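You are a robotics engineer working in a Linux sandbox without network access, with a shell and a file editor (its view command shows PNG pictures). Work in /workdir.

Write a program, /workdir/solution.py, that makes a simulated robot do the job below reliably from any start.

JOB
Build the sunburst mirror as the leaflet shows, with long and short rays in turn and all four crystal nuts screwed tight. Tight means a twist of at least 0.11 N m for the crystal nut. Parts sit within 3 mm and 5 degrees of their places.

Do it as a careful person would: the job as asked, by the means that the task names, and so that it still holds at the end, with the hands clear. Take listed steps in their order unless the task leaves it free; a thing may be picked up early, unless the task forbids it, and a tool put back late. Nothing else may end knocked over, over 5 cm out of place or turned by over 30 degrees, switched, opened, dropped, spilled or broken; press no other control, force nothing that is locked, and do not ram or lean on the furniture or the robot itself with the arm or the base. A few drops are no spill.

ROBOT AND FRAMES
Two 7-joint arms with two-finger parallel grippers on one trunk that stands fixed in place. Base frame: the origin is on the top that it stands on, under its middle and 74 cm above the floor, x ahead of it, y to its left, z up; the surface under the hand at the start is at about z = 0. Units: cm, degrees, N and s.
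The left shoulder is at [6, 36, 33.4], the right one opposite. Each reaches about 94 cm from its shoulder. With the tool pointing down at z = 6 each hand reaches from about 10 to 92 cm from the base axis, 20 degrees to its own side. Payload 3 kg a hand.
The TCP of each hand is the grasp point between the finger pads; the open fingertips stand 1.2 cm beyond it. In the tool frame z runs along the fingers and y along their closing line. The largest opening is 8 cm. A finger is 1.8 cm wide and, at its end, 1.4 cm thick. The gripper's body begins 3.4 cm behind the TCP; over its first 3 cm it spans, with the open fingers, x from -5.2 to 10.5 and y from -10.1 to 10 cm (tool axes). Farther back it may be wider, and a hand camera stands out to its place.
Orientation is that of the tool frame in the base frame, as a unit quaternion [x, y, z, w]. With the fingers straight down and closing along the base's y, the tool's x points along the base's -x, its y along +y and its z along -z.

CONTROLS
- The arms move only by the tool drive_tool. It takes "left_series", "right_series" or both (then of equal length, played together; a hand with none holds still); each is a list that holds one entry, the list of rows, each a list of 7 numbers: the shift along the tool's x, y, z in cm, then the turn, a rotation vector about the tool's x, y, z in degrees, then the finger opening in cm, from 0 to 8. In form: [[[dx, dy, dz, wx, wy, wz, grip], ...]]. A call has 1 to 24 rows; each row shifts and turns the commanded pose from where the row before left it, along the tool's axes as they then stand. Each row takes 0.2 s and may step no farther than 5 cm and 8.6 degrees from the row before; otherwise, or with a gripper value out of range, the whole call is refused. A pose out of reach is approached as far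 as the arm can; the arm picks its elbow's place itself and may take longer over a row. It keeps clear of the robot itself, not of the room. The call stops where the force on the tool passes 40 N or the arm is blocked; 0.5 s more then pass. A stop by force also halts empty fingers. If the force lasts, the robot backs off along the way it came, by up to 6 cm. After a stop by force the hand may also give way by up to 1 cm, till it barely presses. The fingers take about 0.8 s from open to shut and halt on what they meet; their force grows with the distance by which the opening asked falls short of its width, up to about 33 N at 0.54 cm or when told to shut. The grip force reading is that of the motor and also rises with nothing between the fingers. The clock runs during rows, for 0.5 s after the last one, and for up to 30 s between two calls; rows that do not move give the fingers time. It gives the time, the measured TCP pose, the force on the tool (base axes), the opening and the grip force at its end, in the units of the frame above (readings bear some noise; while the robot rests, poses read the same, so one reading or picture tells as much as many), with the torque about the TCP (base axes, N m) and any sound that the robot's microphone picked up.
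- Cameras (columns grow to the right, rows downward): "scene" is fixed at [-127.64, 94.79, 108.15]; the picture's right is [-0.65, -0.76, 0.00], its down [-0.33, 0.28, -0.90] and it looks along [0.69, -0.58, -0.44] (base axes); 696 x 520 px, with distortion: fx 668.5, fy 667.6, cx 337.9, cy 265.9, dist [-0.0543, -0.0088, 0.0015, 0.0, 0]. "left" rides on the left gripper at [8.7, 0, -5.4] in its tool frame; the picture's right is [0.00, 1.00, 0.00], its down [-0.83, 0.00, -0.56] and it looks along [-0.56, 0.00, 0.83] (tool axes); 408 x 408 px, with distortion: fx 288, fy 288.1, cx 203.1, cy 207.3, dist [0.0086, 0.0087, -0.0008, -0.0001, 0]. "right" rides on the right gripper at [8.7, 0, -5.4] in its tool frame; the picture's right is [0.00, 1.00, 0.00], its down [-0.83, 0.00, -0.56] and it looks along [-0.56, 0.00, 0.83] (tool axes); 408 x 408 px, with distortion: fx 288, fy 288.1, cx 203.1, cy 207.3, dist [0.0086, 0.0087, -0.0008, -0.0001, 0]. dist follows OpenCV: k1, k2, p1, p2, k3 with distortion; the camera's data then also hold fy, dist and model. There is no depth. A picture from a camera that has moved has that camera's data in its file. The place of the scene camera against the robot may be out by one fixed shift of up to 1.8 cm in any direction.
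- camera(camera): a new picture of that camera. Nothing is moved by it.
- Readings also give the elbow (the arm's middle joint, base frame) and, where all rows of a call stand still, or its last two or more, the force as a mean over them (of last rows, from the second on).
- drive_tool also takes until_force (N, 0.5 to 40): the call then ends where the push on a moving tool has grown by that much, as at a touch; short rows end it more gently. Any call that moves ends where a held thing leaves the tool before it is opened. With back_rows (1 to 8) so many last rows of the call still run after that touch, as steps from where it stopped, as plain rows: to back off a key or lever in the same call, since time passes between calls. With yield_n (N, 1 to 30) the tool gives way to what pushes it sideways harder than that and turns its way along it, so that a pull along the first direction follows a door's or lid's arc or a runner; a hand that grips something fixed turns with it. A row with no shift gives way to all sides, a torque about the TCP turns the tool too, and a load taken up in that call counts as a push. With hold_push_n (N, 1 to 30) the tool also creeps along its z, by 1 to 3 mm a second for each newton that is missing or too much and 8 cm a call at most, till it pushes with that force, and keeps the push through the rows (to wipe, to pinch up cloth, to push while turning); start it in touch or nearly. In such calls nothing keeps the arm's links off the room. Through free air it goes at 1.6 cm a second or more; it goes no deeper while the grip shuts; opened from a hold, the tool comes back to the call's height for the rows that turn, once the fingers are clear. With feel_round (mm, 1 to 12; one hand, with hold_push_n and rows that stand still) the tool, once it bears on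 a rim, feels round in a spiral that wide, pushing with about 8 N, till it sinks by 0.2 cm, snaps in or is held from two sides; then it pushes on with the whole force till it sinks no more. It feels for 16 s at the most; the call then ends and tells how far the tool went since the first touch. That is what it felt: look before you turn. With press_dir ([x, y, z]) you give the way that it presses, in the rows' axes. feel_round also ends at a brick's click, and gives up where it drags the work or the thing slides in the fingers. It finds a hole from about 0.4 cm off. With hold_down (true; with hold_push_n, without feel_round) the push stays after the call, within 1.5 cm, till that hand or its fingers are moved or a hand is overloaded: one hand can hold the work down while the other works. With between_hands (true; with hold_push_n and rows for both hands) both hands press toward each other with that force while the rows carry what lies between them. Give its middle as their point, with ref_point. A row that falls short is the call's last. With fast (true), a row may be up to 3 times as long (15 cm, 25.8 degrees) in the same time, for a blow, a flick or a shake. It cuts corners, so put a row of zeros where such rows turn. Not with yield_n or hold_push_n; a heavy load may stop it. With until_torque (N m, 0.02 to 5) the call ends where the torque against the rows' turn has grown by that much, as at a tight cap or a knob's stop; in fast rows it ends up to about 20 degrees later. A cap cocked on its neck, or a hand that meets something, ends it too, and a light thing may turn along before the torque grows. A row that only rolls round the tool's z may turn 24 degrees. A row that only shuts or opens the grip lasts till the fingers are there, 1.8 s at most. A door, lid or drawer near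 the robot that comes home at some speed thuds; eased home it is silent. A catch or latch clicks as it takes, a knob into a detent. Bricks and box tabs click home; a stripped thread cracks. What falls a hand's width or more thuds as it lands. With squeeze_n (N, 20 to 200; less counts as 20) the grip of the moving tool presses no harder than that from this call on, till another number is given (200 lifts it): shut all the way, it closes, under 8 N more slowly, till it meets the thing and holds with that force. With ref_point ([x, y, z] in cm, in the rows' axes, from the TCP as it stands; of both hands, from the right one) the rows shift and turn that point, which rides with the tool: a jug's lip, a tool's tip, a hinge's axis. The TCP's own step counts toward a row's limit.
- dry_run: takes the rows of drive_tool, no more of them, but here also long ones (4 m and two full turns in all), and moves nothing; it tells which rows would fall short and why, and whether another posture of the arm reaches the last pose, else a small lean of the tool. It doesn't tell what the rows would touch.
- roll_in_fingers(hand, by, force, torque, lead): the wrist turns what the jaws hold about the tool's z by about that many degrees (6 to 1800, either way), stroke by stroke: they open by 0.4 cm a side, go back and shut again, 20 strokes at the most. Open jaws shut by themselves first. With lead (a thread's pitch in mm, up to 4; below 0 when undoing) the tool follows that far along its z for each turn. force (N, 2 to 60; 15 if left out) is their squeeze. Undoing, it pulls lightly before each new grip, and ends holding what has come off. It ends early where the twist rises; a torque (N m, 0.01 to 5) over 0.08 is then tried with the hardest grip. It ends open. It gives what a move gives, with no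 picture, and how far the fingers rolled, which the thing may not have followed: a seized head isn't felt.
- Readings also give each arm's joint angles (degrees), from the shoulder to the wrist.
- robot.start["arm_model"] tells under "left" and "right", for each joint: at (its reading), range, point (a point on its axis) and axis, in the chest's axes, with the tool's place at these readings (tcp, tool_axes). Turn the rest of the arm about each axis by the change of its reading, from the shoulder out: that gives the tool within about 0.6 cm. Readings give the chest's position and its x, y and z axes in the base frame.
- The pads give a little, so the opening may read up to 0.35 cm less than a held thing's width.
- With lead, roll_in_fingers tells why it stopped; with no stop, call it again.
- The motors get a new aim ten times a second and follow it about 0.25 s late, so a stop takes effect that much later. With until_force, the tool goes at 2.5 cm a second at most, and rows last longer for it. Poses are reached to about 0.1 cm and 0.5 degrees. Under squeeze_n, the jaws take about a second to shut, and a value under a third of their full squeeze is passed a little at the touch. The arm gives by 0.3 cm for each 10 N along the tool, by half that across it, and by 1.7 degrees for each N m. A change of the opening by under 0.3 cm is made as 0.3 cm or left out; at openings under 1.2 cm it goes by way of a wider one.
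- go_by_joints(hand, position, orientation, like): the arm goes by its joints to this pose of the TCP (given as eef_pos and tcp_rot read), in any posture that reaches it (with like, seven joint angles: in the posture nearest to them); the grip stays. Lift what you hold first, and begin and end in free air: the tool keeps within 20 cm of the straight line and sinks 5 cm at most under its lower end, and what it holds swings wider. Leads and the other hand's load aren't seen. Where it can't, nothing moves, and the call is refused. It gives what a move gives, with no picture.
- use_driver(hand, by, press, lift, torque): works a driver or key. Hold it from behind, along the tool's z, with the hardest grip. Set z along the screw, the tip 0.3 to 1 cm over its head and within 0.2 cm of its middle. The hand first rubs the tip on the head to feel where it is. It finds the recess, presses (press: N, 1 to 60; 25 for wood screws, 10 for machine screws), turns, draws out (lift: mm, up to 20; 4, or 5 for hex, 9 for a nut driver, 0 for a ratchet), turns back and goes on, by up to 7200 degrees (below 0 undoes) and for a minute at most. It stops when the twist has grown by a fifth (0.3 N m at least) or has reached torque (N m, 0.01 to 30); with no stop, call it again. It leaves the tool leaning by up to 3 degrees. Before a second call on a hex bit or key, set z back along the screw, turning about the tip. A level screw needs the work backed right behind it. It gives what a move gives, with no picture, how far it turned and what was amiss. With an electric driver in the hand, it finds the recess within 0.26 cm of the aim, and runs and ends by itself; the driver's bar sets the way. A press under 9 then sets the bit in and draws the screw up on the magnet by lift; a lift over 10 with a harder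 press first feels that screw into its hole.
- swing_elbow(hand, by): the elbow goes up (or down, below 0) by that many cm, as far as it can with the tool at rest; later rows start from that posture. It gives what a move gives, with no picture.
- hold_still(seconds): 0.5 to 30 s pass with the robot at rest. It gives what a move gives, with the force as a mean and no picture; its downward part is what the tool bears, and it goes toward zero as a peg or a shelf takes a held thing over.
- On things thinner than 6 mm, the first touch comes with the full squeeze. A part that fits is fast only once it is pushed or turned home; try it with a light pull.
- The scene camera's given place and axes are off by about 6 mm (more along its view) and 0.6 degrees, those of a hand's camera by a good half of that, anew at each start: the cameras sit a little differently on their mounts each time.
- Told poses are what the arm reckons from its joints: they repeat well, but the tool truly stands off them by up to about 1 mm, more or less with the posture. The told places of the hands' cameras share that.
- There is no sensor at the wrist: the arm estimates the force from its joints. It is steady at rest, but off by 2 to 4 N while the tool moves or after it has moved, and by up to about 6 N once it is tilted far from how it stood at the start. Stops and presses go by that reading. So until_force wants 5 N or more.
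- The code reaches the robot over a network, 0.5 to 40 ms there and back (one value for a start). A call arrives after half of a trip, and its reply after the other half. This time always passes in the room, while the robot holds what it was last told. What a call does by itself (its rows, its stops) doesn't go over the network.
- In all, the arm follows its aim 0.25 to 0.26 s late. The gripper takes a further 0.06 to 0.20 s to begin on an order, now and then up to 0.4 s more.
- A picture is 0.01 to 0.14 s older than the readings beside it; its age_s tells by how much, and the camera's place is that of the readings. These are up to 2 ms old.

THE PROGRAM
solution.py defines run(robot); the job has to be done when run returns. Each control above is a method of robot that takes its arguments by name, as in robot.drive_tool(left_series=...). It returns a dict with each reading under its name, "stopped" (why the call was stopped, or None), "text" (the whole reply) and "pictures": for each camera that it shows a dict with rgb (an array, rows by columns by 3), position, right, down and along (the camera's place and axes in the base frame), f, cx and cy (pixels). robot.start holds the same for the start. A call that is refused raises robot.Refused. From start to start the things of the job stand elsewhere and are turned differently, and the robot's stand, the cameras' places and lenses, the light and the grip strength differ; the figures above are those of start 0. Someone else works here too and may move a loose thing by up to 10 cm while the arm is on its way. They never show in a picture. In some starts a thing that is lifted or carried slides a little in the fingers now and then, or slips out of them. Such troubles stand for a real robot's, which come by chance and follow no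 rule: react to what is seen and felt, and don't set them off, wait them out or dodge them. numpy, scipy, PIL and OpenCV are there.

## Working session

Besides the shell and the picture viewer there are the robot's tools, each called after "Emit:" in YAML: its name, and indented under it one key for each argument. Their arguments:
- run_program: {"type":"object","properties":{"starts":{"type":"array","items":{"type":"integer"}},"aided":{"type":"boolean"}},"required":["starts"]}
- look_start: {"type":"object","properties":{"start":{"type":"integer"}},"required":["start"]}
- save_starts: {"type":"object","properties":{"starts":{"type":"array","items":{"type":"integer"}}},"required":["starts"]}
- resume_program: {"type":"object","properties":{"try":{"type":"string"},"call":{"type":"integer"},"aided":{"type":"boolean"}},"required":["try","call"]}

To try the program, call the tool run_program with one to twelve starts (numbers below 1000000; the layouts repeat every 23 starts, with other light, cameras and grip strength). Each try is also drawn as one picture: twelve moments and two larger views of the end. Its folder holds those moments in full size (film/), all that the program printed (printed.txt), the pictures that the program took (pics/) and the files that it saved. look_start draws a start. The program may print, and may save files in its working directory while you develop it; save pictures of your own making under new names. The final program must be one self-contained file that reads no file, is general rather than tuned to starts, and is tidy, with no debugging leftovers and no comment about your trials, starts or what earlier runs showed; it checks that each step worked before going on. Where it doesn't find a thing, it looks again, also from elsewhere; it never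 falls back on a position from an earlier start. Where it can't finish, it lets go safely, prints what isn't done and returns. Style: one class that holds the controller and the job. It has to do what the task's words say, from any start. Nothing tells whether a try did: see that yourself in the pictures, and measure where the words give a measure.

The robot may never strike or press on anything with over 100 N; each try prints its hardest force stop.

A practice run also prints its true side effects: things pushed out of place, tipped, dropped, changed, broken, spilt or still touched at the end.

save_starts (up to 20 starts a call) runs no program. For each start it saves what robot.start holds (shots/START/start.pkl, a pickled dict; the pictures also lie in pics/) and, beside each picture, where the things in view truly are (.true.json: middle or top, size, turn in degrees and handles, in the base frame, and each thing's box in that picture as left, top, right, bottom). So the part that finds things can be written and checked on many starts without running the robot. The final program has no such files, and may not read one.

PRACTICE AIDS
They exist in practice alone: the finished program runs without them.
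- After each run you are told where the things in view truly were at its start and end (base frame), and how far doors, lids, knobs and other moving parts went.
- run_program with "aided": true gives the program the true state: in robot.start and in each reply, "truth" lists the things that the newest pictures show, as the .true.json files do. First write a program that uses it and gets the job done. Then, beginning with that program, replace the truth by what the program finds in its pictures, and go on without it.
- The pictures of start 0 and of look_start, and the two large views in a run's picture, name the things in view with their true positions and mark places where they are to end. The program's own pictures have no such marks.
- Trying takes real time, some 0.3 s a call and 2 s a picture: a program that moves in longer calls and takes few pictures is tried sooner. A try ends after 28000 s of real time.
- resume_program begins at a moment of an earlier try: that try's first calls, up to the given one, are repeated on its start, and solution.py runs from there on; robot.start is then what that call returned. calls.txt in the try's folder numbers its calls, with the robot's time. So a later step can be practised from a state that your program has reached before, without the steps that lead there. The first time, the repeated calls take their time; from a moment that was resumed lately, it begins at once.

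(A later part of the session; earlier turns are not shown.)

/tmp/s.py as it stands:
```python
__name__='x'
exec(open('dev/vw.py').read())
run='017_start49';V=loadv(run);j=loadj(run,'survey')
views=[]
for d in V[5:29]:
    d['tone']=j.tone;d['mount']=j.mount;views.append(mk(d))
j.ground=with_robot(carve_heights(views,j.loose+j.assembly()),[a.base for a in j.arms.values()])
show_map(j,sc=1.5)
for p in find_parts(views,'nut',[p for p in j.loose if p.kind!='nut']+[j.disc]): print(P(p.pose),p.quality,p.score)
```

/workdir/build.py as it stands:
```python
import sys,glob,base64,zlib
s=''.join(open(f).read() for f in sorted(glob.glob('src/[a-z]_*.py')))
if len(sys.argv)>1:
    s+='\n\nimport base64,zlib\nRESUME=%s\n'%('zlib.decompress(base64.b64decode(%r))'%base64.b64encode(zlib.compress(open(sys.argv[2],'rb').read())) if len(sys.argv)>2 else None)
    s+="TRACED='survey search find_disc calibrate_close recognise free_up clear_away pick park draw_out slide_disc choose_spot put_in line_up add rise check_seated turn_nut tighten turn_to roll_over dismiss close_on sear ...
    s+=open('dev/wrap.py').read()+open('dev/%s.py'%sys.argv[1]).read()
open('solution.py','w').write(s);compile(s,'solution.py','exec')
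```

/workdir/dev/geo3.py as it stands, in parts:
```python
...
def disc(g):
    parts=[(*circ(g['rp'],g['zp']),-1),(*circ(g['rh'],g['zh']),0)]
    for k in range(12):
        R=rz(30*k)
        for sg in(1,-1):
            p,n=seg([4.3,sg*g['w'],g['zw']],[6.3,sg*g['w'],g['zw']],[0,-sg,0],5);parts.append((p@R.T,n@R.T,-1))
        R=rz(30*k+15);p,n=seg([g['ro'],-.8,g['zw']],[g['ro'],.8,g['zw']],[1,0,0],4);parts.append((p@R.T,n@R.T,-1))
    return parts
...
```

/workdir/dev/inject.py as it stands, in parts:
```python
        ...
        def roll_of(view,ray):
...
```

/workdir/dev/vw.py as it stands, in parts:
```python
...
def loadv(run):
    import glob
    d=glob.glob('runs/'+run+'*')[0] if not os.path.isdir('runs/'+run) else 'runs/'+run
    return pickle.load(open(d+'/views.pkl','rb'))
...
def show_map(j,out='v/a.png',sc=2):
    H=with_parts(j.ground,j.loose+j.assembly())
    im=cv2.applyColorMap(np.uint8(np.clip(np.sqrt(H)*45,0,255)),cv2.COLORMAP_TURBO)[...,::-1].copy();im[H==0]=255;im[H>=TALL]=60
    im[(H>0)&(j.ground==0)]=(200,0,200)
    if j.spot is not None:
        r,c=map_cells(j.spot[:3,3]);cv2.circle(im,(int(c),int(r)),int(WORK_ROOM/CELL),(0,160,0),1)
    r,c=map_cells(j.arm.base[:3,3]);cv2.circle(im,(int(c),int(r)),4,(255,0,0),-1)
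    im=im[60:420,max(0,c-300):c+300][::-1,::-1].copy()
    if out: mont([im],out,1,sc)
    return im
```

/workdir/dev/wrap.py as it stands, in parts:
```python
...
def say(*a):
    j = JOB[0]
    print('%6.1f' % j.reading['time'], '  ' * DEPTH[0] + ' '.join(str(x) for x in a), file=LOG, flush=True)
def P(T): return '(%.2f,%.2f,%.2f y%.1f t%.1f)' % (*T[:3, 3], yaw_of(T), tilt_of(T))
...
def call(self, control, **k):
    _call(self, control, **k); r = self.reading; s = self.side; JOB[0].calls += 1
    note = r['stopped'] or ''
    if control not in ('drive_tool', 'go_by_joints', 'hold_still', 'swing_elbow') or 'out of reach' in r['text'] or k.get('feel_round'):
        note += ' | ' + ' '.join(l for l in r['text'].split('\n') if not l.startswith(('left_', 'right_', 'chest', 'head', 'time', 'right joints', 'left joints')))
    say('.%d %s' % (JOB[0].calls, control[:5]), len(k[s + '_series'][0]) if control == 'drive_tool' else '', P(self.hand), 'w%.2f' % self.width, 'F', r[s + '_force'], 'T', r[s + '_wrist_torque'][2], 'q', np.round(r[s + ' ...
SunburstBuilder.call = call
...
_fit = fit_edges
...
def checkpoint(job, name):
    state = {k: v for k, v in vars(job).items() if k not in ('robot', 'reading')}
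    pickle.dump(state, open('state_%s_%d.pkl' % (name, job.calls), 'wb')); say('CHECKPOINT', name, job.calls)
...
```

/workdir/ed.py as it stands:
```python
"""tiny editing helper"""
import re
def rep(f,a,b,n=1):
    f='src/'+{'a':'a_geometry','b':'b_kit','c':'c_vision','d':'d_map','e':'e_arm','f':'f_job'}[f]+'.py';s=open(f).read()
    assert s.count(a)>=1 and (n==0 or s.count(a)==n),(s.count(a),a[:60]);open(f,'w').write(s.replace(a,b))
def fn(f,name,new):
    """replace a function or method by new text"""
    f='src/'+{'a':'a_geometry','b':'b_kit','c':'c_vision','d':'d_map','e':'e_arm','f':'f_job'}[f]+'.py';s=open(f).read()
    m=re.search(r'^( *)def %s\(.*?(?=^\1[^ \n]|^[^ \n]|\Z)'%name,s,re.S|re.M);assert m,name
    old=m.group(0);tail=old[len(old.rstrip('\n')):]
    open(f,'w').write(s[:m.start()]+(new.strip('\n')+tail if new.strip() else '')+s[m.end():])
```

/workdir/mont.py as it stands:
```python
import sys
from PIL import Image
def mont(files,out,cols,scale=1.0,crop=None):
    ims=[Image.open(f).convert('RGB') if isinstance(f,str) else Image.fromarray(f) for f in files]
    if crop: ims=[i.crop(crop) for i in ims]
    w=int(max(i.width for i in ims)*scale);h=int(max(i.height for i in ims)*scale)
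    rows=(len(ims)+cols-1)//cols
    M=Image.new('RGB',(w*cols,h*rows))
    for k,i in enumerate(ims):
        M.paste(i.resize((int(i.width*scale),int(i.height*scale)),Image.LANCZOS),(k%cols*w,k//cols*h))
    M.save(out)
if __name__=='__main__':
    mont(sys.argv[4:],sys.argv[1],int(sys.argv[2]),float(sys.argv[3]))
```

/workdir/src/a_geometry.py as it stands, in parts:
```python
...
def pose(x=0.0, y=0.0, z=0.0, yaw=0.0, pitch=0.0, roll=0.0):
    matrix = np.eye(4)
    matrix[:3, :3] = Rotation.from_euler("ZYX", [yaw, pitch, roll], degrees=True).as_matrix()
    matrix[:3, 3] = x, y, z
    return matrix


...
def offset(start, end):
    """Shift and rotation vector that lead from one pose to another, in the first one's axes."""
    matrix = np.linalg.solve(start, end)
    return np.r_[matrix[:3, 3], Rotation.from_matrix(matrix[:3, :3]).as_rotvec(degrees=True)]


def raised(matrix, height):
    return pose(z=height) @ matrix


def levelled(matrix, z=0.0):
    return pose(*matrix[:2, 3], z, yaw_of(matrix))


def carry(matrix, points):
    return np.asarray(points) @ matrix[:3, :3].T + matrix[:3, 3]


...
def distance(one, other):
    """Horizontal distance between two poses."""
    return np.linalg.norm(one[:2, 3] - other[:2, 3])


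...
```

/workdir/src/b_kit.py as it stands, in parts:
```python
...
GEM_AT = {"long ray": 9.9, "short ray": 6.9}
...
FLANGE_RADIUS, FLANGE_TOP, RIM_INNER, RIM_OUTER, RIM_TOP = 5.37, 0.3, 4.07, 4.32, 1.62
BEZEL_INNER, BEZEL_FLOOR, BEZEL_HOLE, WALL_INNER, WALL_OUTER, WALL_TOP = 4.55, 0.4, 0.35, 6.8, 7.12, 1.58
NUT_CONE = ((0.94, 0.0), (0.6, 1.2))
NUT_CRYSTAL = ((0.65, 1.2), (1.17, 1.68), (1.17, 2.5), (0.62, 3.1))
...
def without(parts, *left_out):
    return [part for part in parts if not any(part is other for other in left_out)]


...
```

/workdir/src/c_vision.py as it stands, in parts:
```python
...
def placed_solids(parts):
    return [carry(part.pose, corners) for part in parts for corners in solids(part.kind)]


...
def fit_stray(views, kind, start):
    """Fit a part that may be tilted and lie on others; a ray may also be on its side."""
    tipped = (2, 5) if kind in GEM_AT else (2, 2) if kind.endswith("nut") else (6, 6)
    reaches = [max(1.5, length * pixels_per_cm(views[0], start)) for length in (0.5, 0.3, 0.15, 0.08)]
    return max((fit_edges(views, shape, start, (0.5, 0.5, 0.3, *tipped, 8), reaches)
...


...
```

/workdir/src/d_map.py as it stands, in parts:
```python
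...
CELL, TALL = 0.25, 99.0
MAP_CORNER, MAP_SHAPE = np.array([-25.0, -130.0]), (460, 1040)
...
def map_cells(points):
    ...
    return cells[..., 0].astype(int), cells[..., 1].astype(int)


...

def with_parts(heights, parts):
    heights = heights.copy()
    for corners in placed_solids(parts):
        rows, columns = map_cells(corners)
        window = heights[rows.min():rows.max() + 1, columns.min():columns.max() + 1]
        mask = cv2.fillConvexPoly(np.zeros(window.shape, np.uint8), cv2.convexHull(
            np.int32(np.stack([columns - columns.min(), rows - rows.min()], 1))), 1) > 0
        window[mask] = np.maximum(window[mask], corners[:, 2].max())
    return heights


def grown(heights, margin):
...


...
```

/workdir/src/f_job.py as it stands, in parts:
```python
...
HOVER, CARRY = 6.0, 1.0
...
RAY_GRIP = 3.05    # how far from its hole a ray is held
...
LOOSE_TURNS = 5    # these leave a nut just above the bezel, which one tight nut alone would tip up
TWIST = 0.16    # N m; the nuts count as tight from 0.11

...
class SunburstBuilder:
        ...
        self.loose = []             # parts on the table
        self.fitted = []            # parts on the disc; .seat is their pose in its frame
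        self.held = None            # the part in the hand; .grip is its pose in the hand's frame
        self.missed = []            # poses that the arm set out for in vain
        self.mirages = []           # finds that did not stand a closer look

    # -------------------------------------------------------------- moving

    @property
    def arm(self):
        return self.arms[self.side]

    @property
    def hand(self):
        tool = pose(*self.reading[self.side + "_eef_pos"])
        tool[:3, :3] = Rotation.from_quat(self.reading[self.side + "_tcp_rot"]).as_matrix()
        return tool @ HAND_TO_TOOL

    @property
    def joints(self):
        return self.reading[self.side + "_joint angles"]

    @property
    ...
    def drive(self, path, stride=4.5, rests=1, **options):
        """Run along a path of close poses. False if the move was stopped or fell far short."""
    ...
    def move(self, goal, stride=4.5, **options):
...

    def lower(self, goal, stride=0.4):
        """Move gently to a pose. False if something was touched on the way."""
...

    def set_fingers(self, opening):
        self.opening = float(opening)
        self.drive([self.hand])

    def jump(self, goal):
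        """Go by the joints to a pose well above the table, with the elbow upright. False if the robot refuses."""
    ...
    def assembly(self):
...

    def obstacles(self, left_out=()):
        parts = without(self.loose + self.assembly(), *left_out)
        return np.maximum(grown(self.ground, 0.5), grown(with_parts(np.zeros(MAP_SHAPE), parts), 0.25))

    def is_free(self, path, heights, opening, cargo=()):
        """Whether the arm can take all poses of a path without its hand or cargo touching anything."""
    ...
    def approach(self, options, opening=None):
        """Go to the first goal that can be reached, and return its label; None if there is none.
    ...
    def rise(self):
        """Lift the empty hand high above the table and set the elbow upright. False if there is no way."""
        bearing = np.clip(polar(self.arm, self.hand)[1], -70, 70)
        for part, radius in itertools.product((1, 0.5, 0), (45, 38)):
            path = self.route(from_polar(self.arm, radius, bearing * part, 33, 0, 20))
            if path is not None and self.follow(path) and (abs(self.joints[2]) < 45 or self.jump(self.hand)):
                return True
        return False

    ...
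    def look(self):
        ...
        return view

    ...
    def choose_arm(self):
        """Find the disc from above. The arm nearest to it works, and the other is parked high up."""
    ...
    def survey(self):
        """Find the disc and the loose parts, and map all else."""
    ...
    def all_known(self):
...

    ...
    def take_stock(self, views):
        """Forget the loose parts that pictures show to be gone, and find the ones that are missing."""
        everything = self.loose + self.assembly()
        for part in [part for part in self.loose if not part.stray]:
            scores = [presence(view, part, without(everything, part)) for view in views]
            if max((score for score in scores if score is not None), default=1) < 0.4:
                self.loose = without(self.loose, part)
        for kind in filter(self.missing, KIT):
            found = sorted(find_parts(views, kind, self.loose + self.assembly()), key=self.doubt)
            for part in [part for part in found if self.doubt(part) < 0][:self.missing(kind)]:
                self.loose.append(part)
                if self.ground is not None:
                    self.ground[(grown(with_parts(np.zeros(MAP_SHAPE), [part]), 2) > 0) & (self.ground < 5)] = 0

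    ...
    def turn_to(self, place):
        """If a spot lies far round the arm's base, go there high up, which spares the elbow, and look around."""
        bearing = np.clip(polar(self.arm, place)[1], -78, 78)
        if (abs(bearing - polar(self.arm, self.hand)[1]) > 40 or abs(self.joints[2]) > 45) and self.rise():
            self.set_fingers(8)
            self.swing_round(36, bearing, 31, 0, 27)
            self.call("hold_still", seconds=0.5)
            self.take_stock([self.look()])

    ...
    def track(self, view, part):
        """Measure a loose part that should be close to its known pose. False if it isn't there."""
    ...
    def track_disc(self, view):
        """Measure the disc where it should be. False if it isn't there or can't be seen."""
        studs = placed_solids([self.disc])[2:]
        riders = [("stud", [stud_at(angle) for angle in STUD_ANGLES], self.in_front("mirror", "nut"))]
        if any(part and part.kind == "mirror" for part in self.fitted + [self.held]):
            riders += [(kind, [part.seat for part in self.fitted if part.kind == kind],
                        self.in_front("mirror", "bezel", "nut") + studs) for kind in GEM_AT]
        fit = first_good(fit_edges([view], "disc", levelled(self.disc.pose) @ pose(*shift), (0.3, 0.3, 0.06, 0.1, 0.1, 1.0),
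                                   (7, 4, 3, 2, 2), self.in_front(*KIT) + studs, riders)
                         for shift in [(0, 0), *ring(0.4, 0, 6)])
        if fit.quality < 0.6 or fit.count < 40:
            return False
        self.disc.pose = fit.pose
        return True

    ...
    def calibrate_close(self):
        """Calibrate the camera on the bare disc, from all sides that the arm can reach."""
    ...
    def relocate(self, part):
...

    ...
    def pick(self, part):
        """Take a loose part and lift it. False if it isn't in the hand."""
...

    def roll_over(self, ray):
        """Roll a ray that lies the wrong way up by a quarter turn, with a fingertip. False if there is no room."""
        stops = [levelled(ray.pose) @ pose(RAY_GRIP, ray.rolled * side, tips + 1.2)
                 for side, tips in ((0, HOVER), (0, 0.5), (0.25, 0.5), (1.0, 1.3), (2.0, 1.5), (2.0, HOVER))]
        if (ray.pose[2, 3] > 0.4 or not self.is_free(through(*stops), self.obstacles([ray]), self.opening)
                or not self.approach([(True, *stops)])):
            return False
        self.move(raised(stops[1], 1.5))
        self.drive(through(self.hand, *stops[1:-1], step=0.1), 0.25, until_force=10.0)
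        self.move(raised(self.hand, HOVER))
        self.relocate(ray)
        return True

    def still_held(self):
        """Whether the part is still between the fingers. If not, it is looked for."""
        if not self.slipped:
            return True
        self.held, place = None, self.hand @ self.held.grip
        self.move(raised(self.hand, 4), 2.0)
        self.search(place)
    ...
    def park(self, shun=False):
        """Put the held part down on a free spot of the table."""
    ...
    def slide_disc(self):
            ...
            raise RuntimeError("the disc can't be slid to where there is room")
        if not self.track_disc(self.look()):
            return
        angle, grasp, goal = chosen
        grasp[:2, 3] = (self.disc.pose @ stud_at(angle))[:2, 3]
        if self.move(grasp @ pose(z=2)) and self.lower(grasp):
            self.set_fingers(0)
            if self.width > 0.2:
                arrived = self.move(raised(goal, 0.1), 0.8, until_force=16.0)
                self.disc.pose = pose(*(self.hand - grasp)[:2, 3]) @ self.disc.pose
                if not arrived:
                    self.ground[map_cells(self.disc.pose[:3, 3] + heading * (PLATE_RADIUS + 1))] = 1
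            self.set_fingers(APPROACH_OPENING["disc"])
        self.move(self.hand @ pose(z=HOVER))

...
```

```bash
cd /workdir && cp -r src /tmp/src_bak4 && cat dev/m5.py && cat > /tmp/e.py <<'E'
import sys;sys.path.insert(0,'.')
from ed import *
# disc slide
rep('f','''                arrived = self.move(raised(goal, 0.1), 0.8, until_force=16.0)
''','''                arrived = self.haul(raised(goal, 0.1))
''')
rep('f','''    def set_fingers(self, opening):''','''    def haul(self, goal):
        """Drag a load to a pose, going on after a jolt. False if it is stuck."""
        before = self.hand
        while not self.move(goal, 0.8, until_force=22.0):
            if distance(self.hand, goal) > distance(before, goal) - 0.2:
                return False
            before = self.hand
        return True

    def set_fingers(self, opening):''')
# posture
rep('f','''    @property
    def width(self):''','''    @property
    def contorted(self):
        """Whether the elbow has swung far to the side, or the wrist has flipped over."""
        return abs(self.joints[2]) > 45 or abs(self.joints[4]) > 80

    @property
    def width(self):''')
rep('f','(abs(self.joints[2]) < 45 or self.jump(self.hand))','(not self.contorted or self.jump(self.hand))')
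rep('f','> 40 or abs(self.joints[2]) > 45) and self.rise()','> 40 or self.contorted) and self.rise()')
rep('f','if fit.quality < 0.6 or fit.count < 40:','if fit.quality < 0.6 or fit.quality * fit.count < 24:')
# hollows
rep('d','''def with_parts(heights, parts):
    heights = heights.copy()
    for corners in placed_solids(parts):
        rows, columns = map_cells(corners)
        window = heights[rows.min():rows.max() + 1, columns.min():columns.max() + 1]
        mask = cv2.fillConvexPoly(np.zeros(window.shape, np.uint8), cv2.convexHull(
            np.int32(np.stack([columns - columns.min(), rows - rows.min()], 1))), 1) > 0
        window[mask] = np.maximum(window[mask], corners[:, 2].max())
    return heights
''','''def heights_of(parts, hollow=False):
    """A map of some parts. Mirror and bezel are solid in it, unless their hollows are asked for."""
    heights = np.zeros(MAP_SHAPE)
    for part in parts:
        for corners in placed_solids([part]):
            cells = np.int32(np.stack(map_cells(corners)[::-1], 1))
            left, top, width, height = cv2.boundingRect(cells)
            tops = cv2.fillConvexPoly(np.zeros((height, width)), cv2.convexHull(cells - cells.min(0)), corners[:, 2].max())
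            if hollow and part.kind in HOLLOWS:
                radius, depth = HOLLOWS[part.kind]
                cv2.circle(tops, (width // 2, height // 2), int(radius / CELL) - 1, tops.max() - depth, -1)
            window = heights[top:top + height, left:left + width]
            np.maximum(window, tops, out=window)
    return heights
''')
rep('b','''NUT_CONE =''','''HOLLOWS = {"mirror": (RIM_INNER, RIM_TOP - FLANGE_TOP), "bezel": (WALL_INNER, WALL_TOP - BEZEL_FLOOR)}
NUT_CONE =''')
rep('f','''        parts = without(self.loose + self.assembly(), *left_out)
        return np.maximum(grown(self.ground, 0.5), grown(with_parts(np.zeros(MAP_SHAPE), parts), 0.25))''','''        """The map of all but some parts. Only for a stray part may the fingers reach into others."""
        parts = heights_of(without(self.loose + self.assembly(), *left_out), any(part.stray for part in left_out))
        return np.maximum(grown(self.ground, 0.5), grown(parts, 0.25))''')
rep('f','with_parts(np.zeros(MAP_SHAPE), [part])','heights_of([part])')
E
python /tmp/e.py; grep -n "with_parts" src/*.py dev/{vw,sim,off,reg,stray}.py; sed -i "s/if k not in ('robot', 'reading')}/if k not in ('robot', 'reading') and not callable(v)}/; s/\[\[1, 2, 3, 6\]\]/[[1, 2, 3, 4, 6]]/" dev/wrap.py; sed -i 's/H=with_parts(j.ground,j.loose+j.assembly())/H=np.maximum(j.ground,heights_of(j.loose+j.assembly()))/' dev/vw.py; cat dev/off.py | head -20
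```

```text
def main(j):
    try: j.build()
    finally:
        if j.ground is not None: checkpoint(j,'last')
        j.withdraw()
dev/vw.py:25:    H=with_parts(j.ground,j.loose+j.assembly())
"""offline helpers"""
import sys,pickle,glob,time
sys.path.insert(0,'dev');sys.path.insert(0,'.')
from show import load
from mont import mont
for f in sorted(glob.glob('src/[a-y]_*.py')): exec(compile(open(f).read(),f,'exec'),globals())
np.set_printoptions(precision=2,suppress=True,linewidth=160)
def hand_of(reply,h):
    T=pose(*reply[h+'_eef_pos']);T[:3,:3]=Rotation.from_quat(reply[h+'_tcp_rot']).as_matrix();return T@HAND_TO_TOOL
def survey_views(s):
    L=load(s);d=pickle.load(open(f'shots/{s}/start.pkl','rb'));out=[]
    for t,c,r in L['log']:
        v0=make_view(d['pictures'][c],np.eye(4),8);M=np.linalg.solve(v0.told,hand_of(d,c))
        v=make_view(r['pictures'][c],np.eye(4),8);v.hand=v.told@M;set_mount(v,np.eye(4));v.tag=t;v.cam=c;v.rgb=r['pictures'][c]['rgb'];out.append(v)
    return L,out
NAMES={'long gold ray':'long ray','short silver ray':'short ray','gold-rimmed mirror':'mirror','copper bezel':'bezel','crystal nut':'nut','backing disc':'disc'}
def true_parts(T):
    out=[]
    for t in T:
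        if t['name'] in NAMES:
```

```bash
cd /workdir && cat > /tmp/e.py <<'E'
import sys;sys.path.insert(0,'.')
from ed import *
fn('f','roll_over','''    def roll_over(self, ray):
        """Roll a ray that lies the wrong way up by a quarter turn. False if there is no room.

        The inner edge of a fingertip presses on the ray's top close to one side, and follows it round as it tips.
        """
        brink = levelled(ray.pose) @ pose(RAY_GRIP, ray.rolled * (0.65 - self.opening / 2), 1.2)
        arc = [brink @ pose(*carry(pose(roll=-ray.rolled * angle), [0, -ray.rolled * ROLL[0], 1.3]))
               for angle in range(0, ROLL[2], 5)]
        if (ray.pose[2, 3] > 0.4 or not self.is_free([raised(arc[0], 3)] + arc, self.obstacles([ray]), self.opening + 1)
                or not self.approach([(True, raised(arc[0], 2), arc[0], arc[-1])])):
            return False
        self.move(raised(arc[0], 0.7))
        self.lower(raised(arc[0], -0.3), 0.15)
        pressed = self.hand[2, 3] - arc[0][2, 3] - ROLL[1]
        self.drive([raised(place, pressed) for place in arc], 0.15)
        self.move(raised(self.hand, HOVER - 1))
        self.relocate(ray)
        return True
''')
rep('f','TWIST = 0.16','ROLL = [0.45, 0.05, 66]\nTWIST = 0.16')
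E
python /tmp/e.py; cat > dev/m7.py <<'E'
def main(j):
    j.choose_arm();j.survey();j.calibrate_close();j.spot=levelled(j.disc.pose)
    rng=np.random.default_rng(int(abs(j.disc.pose[0,3]*1000)))
    for kind in GEM_AT:
        ray=min((p for p in j.loose if p.kind==kind),key=j.effort)
        if not j.pick(ray): continue
        ray.rolled=1;j.park();side=1
        checkpoint(j,'roll')
        for d,press,end in [(.45,.05,66),(.3,.05,66),(.6,.05,66),(.45,.15,66),(.45,0,66),(.45,.05,81),(.6,.15,81),(.3,.15,56)]:
            ROLL[:]=d,press,end
            if not j.all_known(): break
            ray=min((p for p in j.loose if p.kind==kind),key=lambda p:distance(p.pose,j.hand))
            if j.approach([(1,levelled(ray.pose)@pose(RAY_GRIP,0,1.5+HOVER))],2.4) is None: say('NOWAY');break
            v=j.look();ray.stray=True;ok=j.track(v,ray)
            say('STATE v%d'%v.number,kind,ok,ray.rolled,P(ray.pose),'next',ROLL,side)
            ray.rolled=side
            if not j.roll_over(ray):
                side=ray.rolled=-side;say('OTHER SIDE',j.roll_over(ray))
    j.rise()
E
python build.py m7
```

```text
(no output)
```

Emit:
run_program:
  starts: [101,104,107]

```text
start 101: the program ran to its end; ended at 425 s after 361 calls; force stops 0; side effects: none; picture: runs/022_start101/film.png
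truly, at the start (base frame, cm): backing disc middle [25.0, -33.0, 1.7], turned -74.0 degrees; long gold ray middle [17.5, -11.2, 0.6], turned 76.0 degrees; short silver ray middle [23.2, -8.2, 0.6], turned 89.0 degrees; long gold ray middle [26.6, -11.9, 0.6], turned 88.0 degrees; short silver ray middle [30.3, -13.5, 0.6], turned 93.0 degrees; long gold ray middle [36.1, -4.2, 0.6], turned 97.0 degrees; short silver ray middle [41.0, -12.8, 0.6], turned 85.0 degrees; long gold ray middle [12.6, -56.5, 0.6], turned -53.0 degrees; short silver ray middle [21.2, -55.9, 0.6], turned -85.0 degrees; long gold ray middle [27.3, -60.9, 0.6], turned -90.0 degrees; short silver ray middle [30.9, -52.0, 0.6], turned -92.0 degrees; long gold ray middle [36.6, -53.9, 0.6], turned -100.0 degrees; short silver ray middle [41.8, -55.4, 0.6], turned -94.0 degrees; gold-rimmed mirror middle [38.2, -74.1, 0.8], turned -89.0 degrees; copper bezel middle [19.4, 10.8, 0.8], turned -81.0 degrees; crystal nut middle [16.1, -71.7, 1.6], turned -111.0 degrees
truly, at the end (base frame, cm): backing disc middle [25.0, -33.0, 1.7], turned -74.0 degrees; long gold ray middle [17.5, -11.2, 0.6], turned 76.0 degrees; short silver ray middle [43.6, 3.0, 0.7], turned 44.0 degrees; long gold ray middle [26.6, -11.9, 0.6], turned 88.0 degrees; short silver ray middle [30.3, -13.5, 0.6], turned 93.0 degrees; long gold ray middle [35.3, 1.9, 0.6], turned 45.0 degrees; short silver ray middle [41.0, -12.8, 0.6], turned 85.0 degrees; long gold ray middle [12.6, -56.5, 0.6], turned -53.0 degrees; long gold ray middle [36.6, -53.9, 0.6], turned -100.0 degrees; short silver ray middle [41.8, -55.4, 0.6], turned -94.0 degrees; copper bezel middle [19.4, 10.8, 0.8], turned -81.0 degrees; crystal nut middle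 [8.1, -73.4, 1.6], turned -121.0 degrees; copper stem middle [37.5, 35.5, 6.3], turned -90.0 degrees
t 424.8 fitted 0 cpu 65

start 104: the program ran to its end; ended at 431 s after 352 calls; force stops 1, the hardest at 40 N; side effects: none; picture: runs/022_start104/film.png
truly, at the start (base frame, cm): backing disc middle [30.9, -42.7, 1.7], turned -77.0 degrees; short silver ray middle [22.2, -19.1, 0.6], turned 93.0 degrees; long gold ray middle [27.7, -21.2, 0.6], turned 98.0 degrees; short silver ray middle [32.0, -16.2, 0.6], turned 96.0 degrees; long gold ray middle [35.6, -17.5, 0.6], turned 90.0 degrees; short silver ray middle [41.4, -21.6, 0.6], turned 77.0 degrees; long gold ray middle [10.0, -62.7, 0.6], turned -62.0 degrees; short silver ray middle [21.3, -63.3, 0.6], turned -88.0 degrees; long gold ray middle [17.2, -69.7, 0.6], turned -85.0 degrees; short silver ray middle [30.1, -68.3, 0.6], turned -95.0 degrees; long gold ray middle [36.0, -62.8, 0.6], turned -90.0 degrees; short silver ray middle [40.7, -69.8, 0.6], turned -96.0 degrees; gold-rimmed mirror middle [43.7, -83.2, 0.8], turned -91.0 degrees; copper bezel middle [24.9, 2.3, 0.8], turned -109.0 degrees; crystal nut middle [8.3, -80.2, 1.6], turned -61.0 degrees; crystal nut middle [30.4, -81.7, 1.6], turned -122.0 degrees
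truly, at the end (base frame, cm): backing disc middle [30.9, -42.7, 1.7], turned -77.0 degrees; short silver ray middle [22.2, -19.1, 0.6], turned 93.0 degrees; long gold ray middle [27.7, -21.2, 0.6], turned 98.0 degrees; short silver ray middle [32.0, -16.2, 0.6], turned 96.0 degrees; long gold ray middle [35.6, -17.5, 0.6], turned 90.0 degrees; short silver ray middle [41.4, -21.6, 0.6], turned 77.0 degrees; long gold ray middle [10.0, -62.7, 0.6], turned -62.0 degrees; short silver ray middle [21.3, -63.3, 0.6], turned -88.0 degrees; long gold ray middle [17.2, -69.7, 0.6], turned -85.0 degrees; short silver ray middle [31.2, -66.7, 0.7], turned -27.0 degrees; long gold ray middle [26.2, -77.7, 0.7], turned -91.0 degrees; short silver ray middle [44.2, -70.1, 0.7], turned -96.0 degrees; gold-rimmed mirror middle [43.7, -83.2, 0.8], turned -91.0 degrees; copper bezel middle [24.9, 2.3, 0.8], turned -109.0 degrees; crystal nut middle [8.3, -80.2, 1.6], turned -61.0 degrees; crystal nut middle [30.4, -81.7, 1.6], turned -122.0 degrees
t 430.8 fitted 0 cpu 77

start 107: the program ran to its end; ended at 228 s after 187 calls; force stops 0; side effects: none; picture: runs/022_start107/film.png
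truly, at the start (base frame, cm): backing disc middle [25.6, -33.6, 1.7], turned -109.0 degrees; long gold ray middle [9.2, -10.8, 0.6], turned 84.0 degrees; short silver ray middle [31.6, -12.8, 0.6], turned 89.0 degrees; long gold ray middle [36.2, -8.4, 0.6], turned 90.0 degrees; short silver ray middle [40.1, -4.3, 0.6], turned 95.0 degrees; long gold ray middle [6.6, -52.1, 0.6], turned -69.0 degrees; short silver ray middle [16.5, -59.8, 0.6], turned -83.0 degrees; long gold ray middle [28.0, -56.4, 0.6], turned -101.0 degrees; short silver ray middle [33.7, -53.3, 0.6], turned -92.0 degrees; long gold ray middle [37.4, -58.8, 0.6], turned -87.0 degrees; short silver ray middle [41.5, -44.8, 0.6], turned -93.0 degrees; gold-rimmed mirror middle [40.9, -74.6, 0.8], turned -95.0 degrees; copper bezel middle [25.0, 11.8, 0.8], turned -80.0 degrees; crystal nut middle [6.1, -67.1, 1.6], turned -56.0 degrees; crystal nut middle [23.8, -66.0, 1.6], turned -81.0 degrees; crystal nut middle [24.9, -70.5, 1.6], turned -108.0 degrees
truly, at the end (base frame, cm): backing disc middle [25.6, -33.6, 1.7], turned -109.0 degrees; long gold ray middle [9.2, -10.8, 0.6], turned 84.0 degrees; short silver ray middle [25.8, -15.8, 0.6], turned 67.0 degrees; long gold ray middle [19.7, -7.3, 0.6], turned 90.0 degrees; short silver ray middle [31.6, -12.8, 0.6], turned 89.0 degrees; long gold ray middle [33.3, 5.8, 0.7], turned 53.0 degrees; short silver ray middle [40.1, -4.3, 0.6], turned 95.0 degrees; long gold ray middle [6.6, -52.1, 0.6], turned -69.0 degrees; short silver ray middle [16.5, -59.8, 0.6], turned -83.0 degrees; long gold ray middle [28.0, -56.4, 0.6], turned -101.0 degrees; short silver ray middle [33.7, -53.3, 0.6], turned -92.0 degrees; long gold ray middle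 [37.4, -58.8, 0.6], turned -87.0 degrees; short silver ray middle [41.5, -44.8, 0.6], turned -93.0 degrees; gold-rimmed mirror middle [40.9, -74.6, 0.8], turned -95.0 degrees; copper bezel middle [25.0, 11.8, 0.8], turned -80.0 degrees; crystal nut middle [6.1, -67.1, 1.6], turned -56.0 degrees
t 228.1 fitted 0 cpu 36
```

```bash
cd /workdir && for s in 101 104 107; do echo == $s; grep -E "STATE|OTHER|NOWAY|Error|limit" runs/022_start$s/dev.log | sed -E 's/ +/ /g' | cut -c1-130; done; grep -A8 " roll_over" runs/022_start101/dev.log | sed -E 's/ +/ /g' | cut -c1-120 | head -20
cat > /tmp/t.py <<'E'
__name__='x';exec(open('dev/vw.py').read())
import re
ims=[]
for s in (101,104,107):
    V=loadv('022_start%d'%s)
    for i in map(int,re.findall(r'STATE v(\d+)',open('runs/022_start%d/dev.log'%s).read())):
        im=np.ascontiguousarray(V[i]['pic']['rgb'][80:340,130:280]);cv2.putText(im,'%d v%d'%(s,i),(2,14),0,.5,(255,0,0),1);ims.append(im)
mont(ims,'v/a.png',11,1)
E
python /tmp/t.py
```

```text
== 101
 105.3 STATE v19 long ray True 0 (35.72,-5.11,-0.04 y45.8 t0.1) next [0.45, 0.05, 66] 1
 120.8 STATE v21 long ray True 0 (35.55,-5.06,-0.01 y45.8 t0.1) next [0.3, 0.05, 66] 1
 135.7 STATE v23 long ray True 0 (35.41,-4.95,0.02 y45.4 t0.0) next [0.6, 0.05, 66] 1
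 150.5 STATE v25 long ray True 0 (34.42,-3.91,-0.01 y45.2 t0.1) next [0.45, 0.15, 66] 1
 166.2 STATE v27 long ray True 0 (33.60,-3.02,0.01 y44.3 t0.1) next [0.45, 0, 66] 1
 181.3 STATE v29 long ray True 0 (33.60,-2.95,-0.02 y44.2 t0.1) next [0.45, 0.05, 81] 1
 196.8 STATE v31 long ray True 0 (33.42,-2.83,0.00 y44.3 t0.1) next [0.6, 0.15, 81] 1
 222.2 STATE v35 long ray True -1 (32.54,-2.00,0.07 y44.4 t0.4) next [0.3, 0.15, 56] 1
 252.0 STATE v38 short ray True 0 (42.67,-0.62,0.03 y44.2 t0.1) next [0.45, 0.05, 66] 1
 266.8 STATE v40 short ray True 0 (42.54,-0.58,0.07 y44.1 t0.2) next [0.3, 0.05, 66] 1
 281.4 STATE v42 short ray True 0 (42.53,-0.50,0.05 y44.2 t0.1) next [0.6, 0.05, 66] 1
 296.7 STATE v44 short ray True 0 (41.67,0.45,0.07 y43.5 t0.1) next [0.45, 0.15, 66] 1
 323.5 STATE v48 short ray True -1 (41.22,0.96,0.08 y43.3 t1.2) next [0.45, 0, 66] 1
 350.2 STATE v52 short ray True -1 (41.21,0.97,0.12 y43.4 t0.9) next [0.45, 0.05, 81] 1
 377.0 STATE v56 short ray True -1 (41.13,0.99,0.10 y43.4 t0.5) next [0.6, 0.15, 81] 1
 399.9 STATE v60 short ray True -1 (41.07,1.05,0.09 y43.6 t0.9) next [0.3, 0.15, 56] 1
== 104
 114.3 STATE v20 long ray True 0 (23.97,-73.10,0.02 y-91.2 t0.4) next [0.45, 0.05, 66] 1
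 130.2 STATE v22 long ray True 0 (24.02,-73.10,0.02 y-91.3 t0.3) next [0.3, 0.05, 66] 1
 157.4 STATE v26 long ray True -1 (24.69,-73.05,0.09 y-91.2 t0.8) next [0.6, 0.05, 66] 1
 183.4 STATE v30 long ray True -1 (24.69,-73.06,0.09 y-91.2 t0.2) next [0.45, 0.15, 66] 1
 198.6 STATE v32 long ray True -1 (25.44,-72.89,0.04 y-91.1 t0.2) next [0.45, 0, 66] 1
 225.4 STATE v36 long ray True 1 (26.31,-72.86,0.14 y-91.1 t0.7) next [0.45, 0.05, 81] 1
 225.4 OTHER SIDE False
 226.4 STATE v37 long ray True 1 (26.29,-72.84,0.18 y-91.2 t1.1) next [0.6, 0.15, 81] -1
 226.4 OTHER SIDE False
 227.4 STATE v38 long ray True 1 (26.31,-72.84,0.20 y-91.2 t1.8) next [0.3, 0.15, 56] 1
 227.4 OTHER SIDE False
 243.0 STATE v40 short ray True 0 (27.85,-66.09,0.11 y-27.0 t0.7) next [0.45, 0.05, 66] 1
 247.1 .164 drive 9 (30.11,-68.37,2.41 y-27.0 t0.3) w2.42 F [-0.3, 0.6, 1.9] T -0.15 q [ 21 10 152 -23 -9] stopped in row 9 (right
 258.4 STATE v42 short ray True 0 (27.94,-65.95,0.08 y-27.2 t0.5) next [0.3, 0.05, 66] 1
 283.2 STATE v46 short ray True 0 (40.97,-66.47,0.01 y-95.7 t0.4) next [0.6, 0.05, 66] 1
 300.1 STATE v48 short ray True 0 (42.48,-66.54,0.03 y-95.6 t0.3) next [0.45, 0.15, 66] 1
 330.4 STATE v52 short ray True -1 (43.12,-66.49,0.10 y-95.5 t0.7) next [0.45, 0, 66] 1
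 359.2 STATE v56 short ray True -1 (43.10,-66.53,0.07 y-95.4 t0.9) next [0.45, 0.05, 81] 1
 388.1 STATE v60 short ray True -1 (43.17,-66.62,0.04 y-95.5 t0.3) next [0.6, 0.15, 81] 1
 405.1 STATE v62 short ray True -1 (43.90,-66.63,0.05 y-95.7 t0.1) next [0.3, 0.15, 56] 1
== 107
 106.2 STATE v19 long ray True 0 (32.33,0.38,-0.03 y54.0 t0.1) next [0.45, 0.05, 66] 1
 121.8 STATE v21 long ray True 0 (32.29,0.42,-0.05 y54.0 t0.1) next [0.3, 0.05, 66] 1
 137.6 STATE v23 long ray True 0 (32.32,0.47,-0.04 y54.3 t0.1) next [0.6, 0.05, 66] 1
 153.1 STATE v25 long ray True 0 (32.35,0.44,-0.03 y54.3 t0.1) next [0.45, 0.15, 66] 1
 168.9 STATE v27 long ray True 0 (31.30,1.22,-0.07 y53.6 t0.0) next [0.45, 0, 66] 1
 184.4 STATE v29 long ray True 0 (31.23,1.21,-0.06 y53.4 t0.1) next [0.45, 0.05, 81] 1
 212.4 STATE v33 long ray True -1 (30.43,1.88,0.05 y53.7 t0.1) next [0.6, 0.15, 81] 1
 212.4 OTHER SIDE False
 213.6 STATE v34 long ray True -1 (30.44,1.89,0.09 y53.7 t0.3) next [0.3, 0.15, 56] -1
 213.6 OTHER SIDE False
 105.3 roll_over long ray(35.72,-5.11,-0.04 y45.8 t0.1)
 106.4 .72 drive 2 (38.58,-3.60,4.54 y45.5 t0.4) w2.41 F [-0.4, 0.3, -1.0] T -0.32 q [ 21 -7 144 10 -8] 
 107.3 .73 drive 2 (38.63,-3.61,3.20 y46.2 t0.4) w2.41 F [-0.9, 0.6, 1.3] T -0.03 q [ 23 -6 143 9 -8] 
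 109.9 .74 drive 8 (38.52,-3.55,2.46 y45.6 t0.2) w2.41 F [-0.3, -0.3, 0.3] T -0.04 q [ 25 -6 143 10 -8] stopped in row 8
 113.2 .75 drive 14 (37.54,-2.66,2.05 y45.6 t0.3) w2.41 F [-0.9, 0.8, 0.3] T -0.11 q [ 25 -5 143 10 -6] 
 114.3 .76 drive 3 (37.57,-2.63,7.07 y45.6 t0.3) w2.41 F [1.6, 1.3, -0.6] T -0.24 q [ 17 -8 145 7 -4] 
 114.3 search (35.72,-5.11,-0.04 y45.8 t0.1)
 114.3 search_around (35.72,-5.11,-0.04 y45.8 t0.1)
 115.9 .77 drive 5 (39.14,-1.56,21.99 y46.2 t25.0) w2.41 F [0.0, 1.4, -1.6] T -0.17 q [ 11 -10 120 2 -2] 
--
 120.8 roll_over long ray(35.55,-5.06,-0.01 y45.8 t0.1)
 121.8 .83 drive 2 (38.19,-3.42,4.55 y45.9 t0.1) w2.43 F [1.3, 1.4, -0.6] T -0.1 q [ 21 -7 144 9 -7] 
 122.7 .84 drive 2 (38.33,-3.49,3.15 y45.9 t0.4) w2.43 F [0.0, 0.6, -1.7] T 0.03 q [ 23 -6 143 10 -8] 
 124.6 .85 drive 8 (38.30,-3.41,2.46 y45.5 t0.3) w2.43 F [0.1, -0.9, 0.8] T -0.18 q [ 24 -5 143 11 -8] stopped in row 7 
 127.9 .86 drive 14 (37.31,-2.50,1.92 y46.0 t0.3) w2.43 F [0.0, -1.5, -0.8] T -0.07 q [ 26 -5 143 10 -7] 
 129.0 .87 drive 3 (37.26,-2.53,6.87 y46.0 t0.3) w2.43 F [0.3, -1.0, -1.1] T -0.11 q [ 17 -8 145 7 -4] 
 129.0 search (35.55,-5.06,-0.01 y45.8 t0.1)
 129.0 search_around (35.55,-5.06,-0.01 y45.8 t0.1)
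 130.5 .88 drive 5 (39.01,-1.39,22.09 y46.0 t25.2) w2.43 F [-0.7, -1.0, -1.1] T -0.31 q [ 11 -10 119 2 -1] 
--
```

View /workdir/v/a.png

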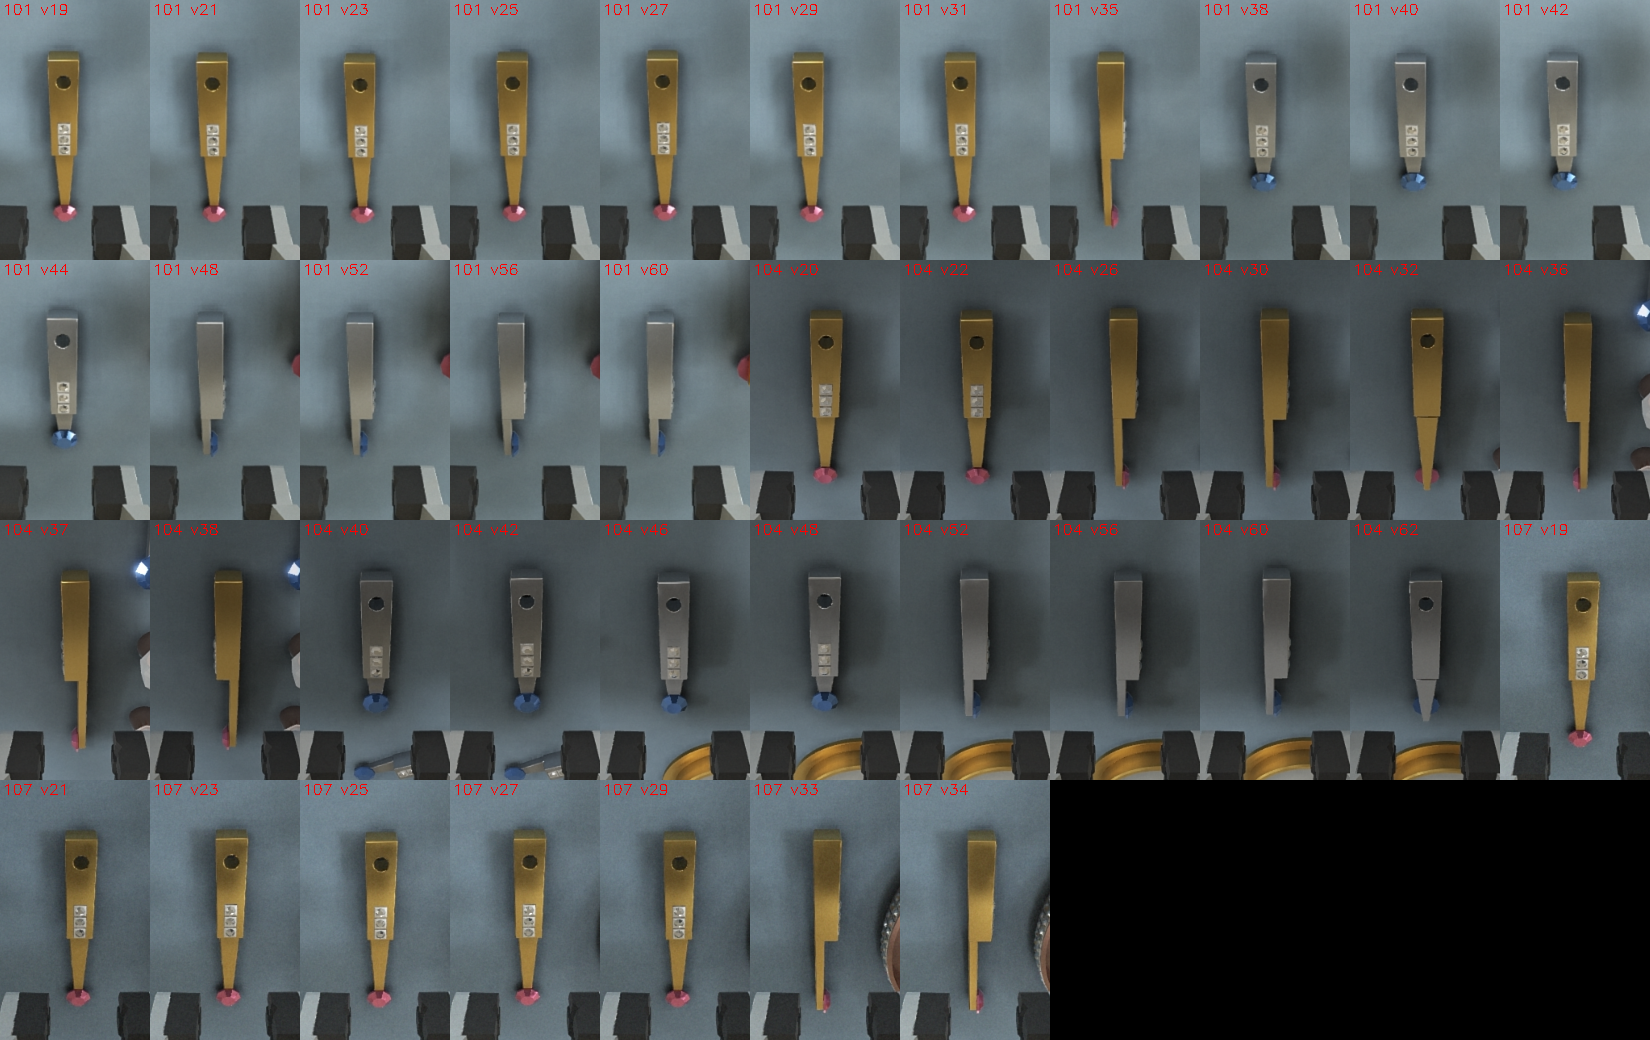

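```bash
cd /workdir && cat > dev/m7.py <<'E'
def trial(self,ray,side,d,press,end):
    brink = levelled(ray.pose) @ pose(2.0, side * (0.65 - self.opening / 2), 1.2)
    arc = [brink @ pose(*carry(pose(roll=-side * angle), [0, -side * d, 1.3])) for angle in range(0, end, 5)]
    self.move(raised(arc[0], 0.5))
    if press>1:
        self.drive([self.hand],rests=4,hold_push_n=press)
        z=self.hand[2,3]-arc[0][2,3]
        self.drive([raised(place, z) for place in arc], 0.12,hold_push_n=press)
    else:
        self.lower(raised(arc[0], -0.3), 0.1)
        pressed = self.hand[2, 3] - arc[0][2, 3] - press
        self.drive([raised(place, pressed) for place in arc], 0.15)
    self.move(raised(self.hand, 2))
def main(j):
    j.choose_arm();j.survey();j.calibrate_close();j.spot=levelled(j.disc.pose)
    rng=np.random.default_rng(int(abs(j.disc.pose[0,3]*1000)))
    for kind in GEM_AT:
        ray=min((p for p in j.loose if p.kind==kind),key=j.effort)
        if not j.pick(ray): continue
        ray.rolled=1;j.park();side=1;home=ray.pose
        opts=[(.25,.15,86),(.35,.15,86),(.25,.25,86),(.35,.25,86),(.45,.25,86),(.2,6.,86),(.35,6.,86),(.5,6.,86)]*2
        for k in list(rng.permutation(len(opts)))+[0]:
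            j.move(levelled(ray.pose)@pose(RAY_GRIP,0,1.5+HOVER))
            v=j.look()
            f=max((fit_stray([v],kind,levelled(ray.pose)@pose(0,y)) for y in (0,.5,-.5,1,-1,1.6,-1.6)),key=lambda f:f.quality)
            moved=offset(levelled(ray.pose),levelled(f.pose));ray.pose=f.pose
            st=roll_of(v,ray);hole=_fit([v],kind,f.pose,(.5,.5,.3,2,5,8),(4,3,2)).quality
            side=-1 if offset(home,levelled(ray.pose))[1]>0 else 1
            say('STATE v%d'%v.number,'q%.2f'%f.quality,'hole%.2f'%hole,st,'moved %.2f %.1f'%(moved[1],moved[5]),'next',opts[k],side)
            if f.quality<.6: break
            trial(j,ray,side,*opts[k])
    j.rise()
E
python build.py m7
```

```text
(no output)
```

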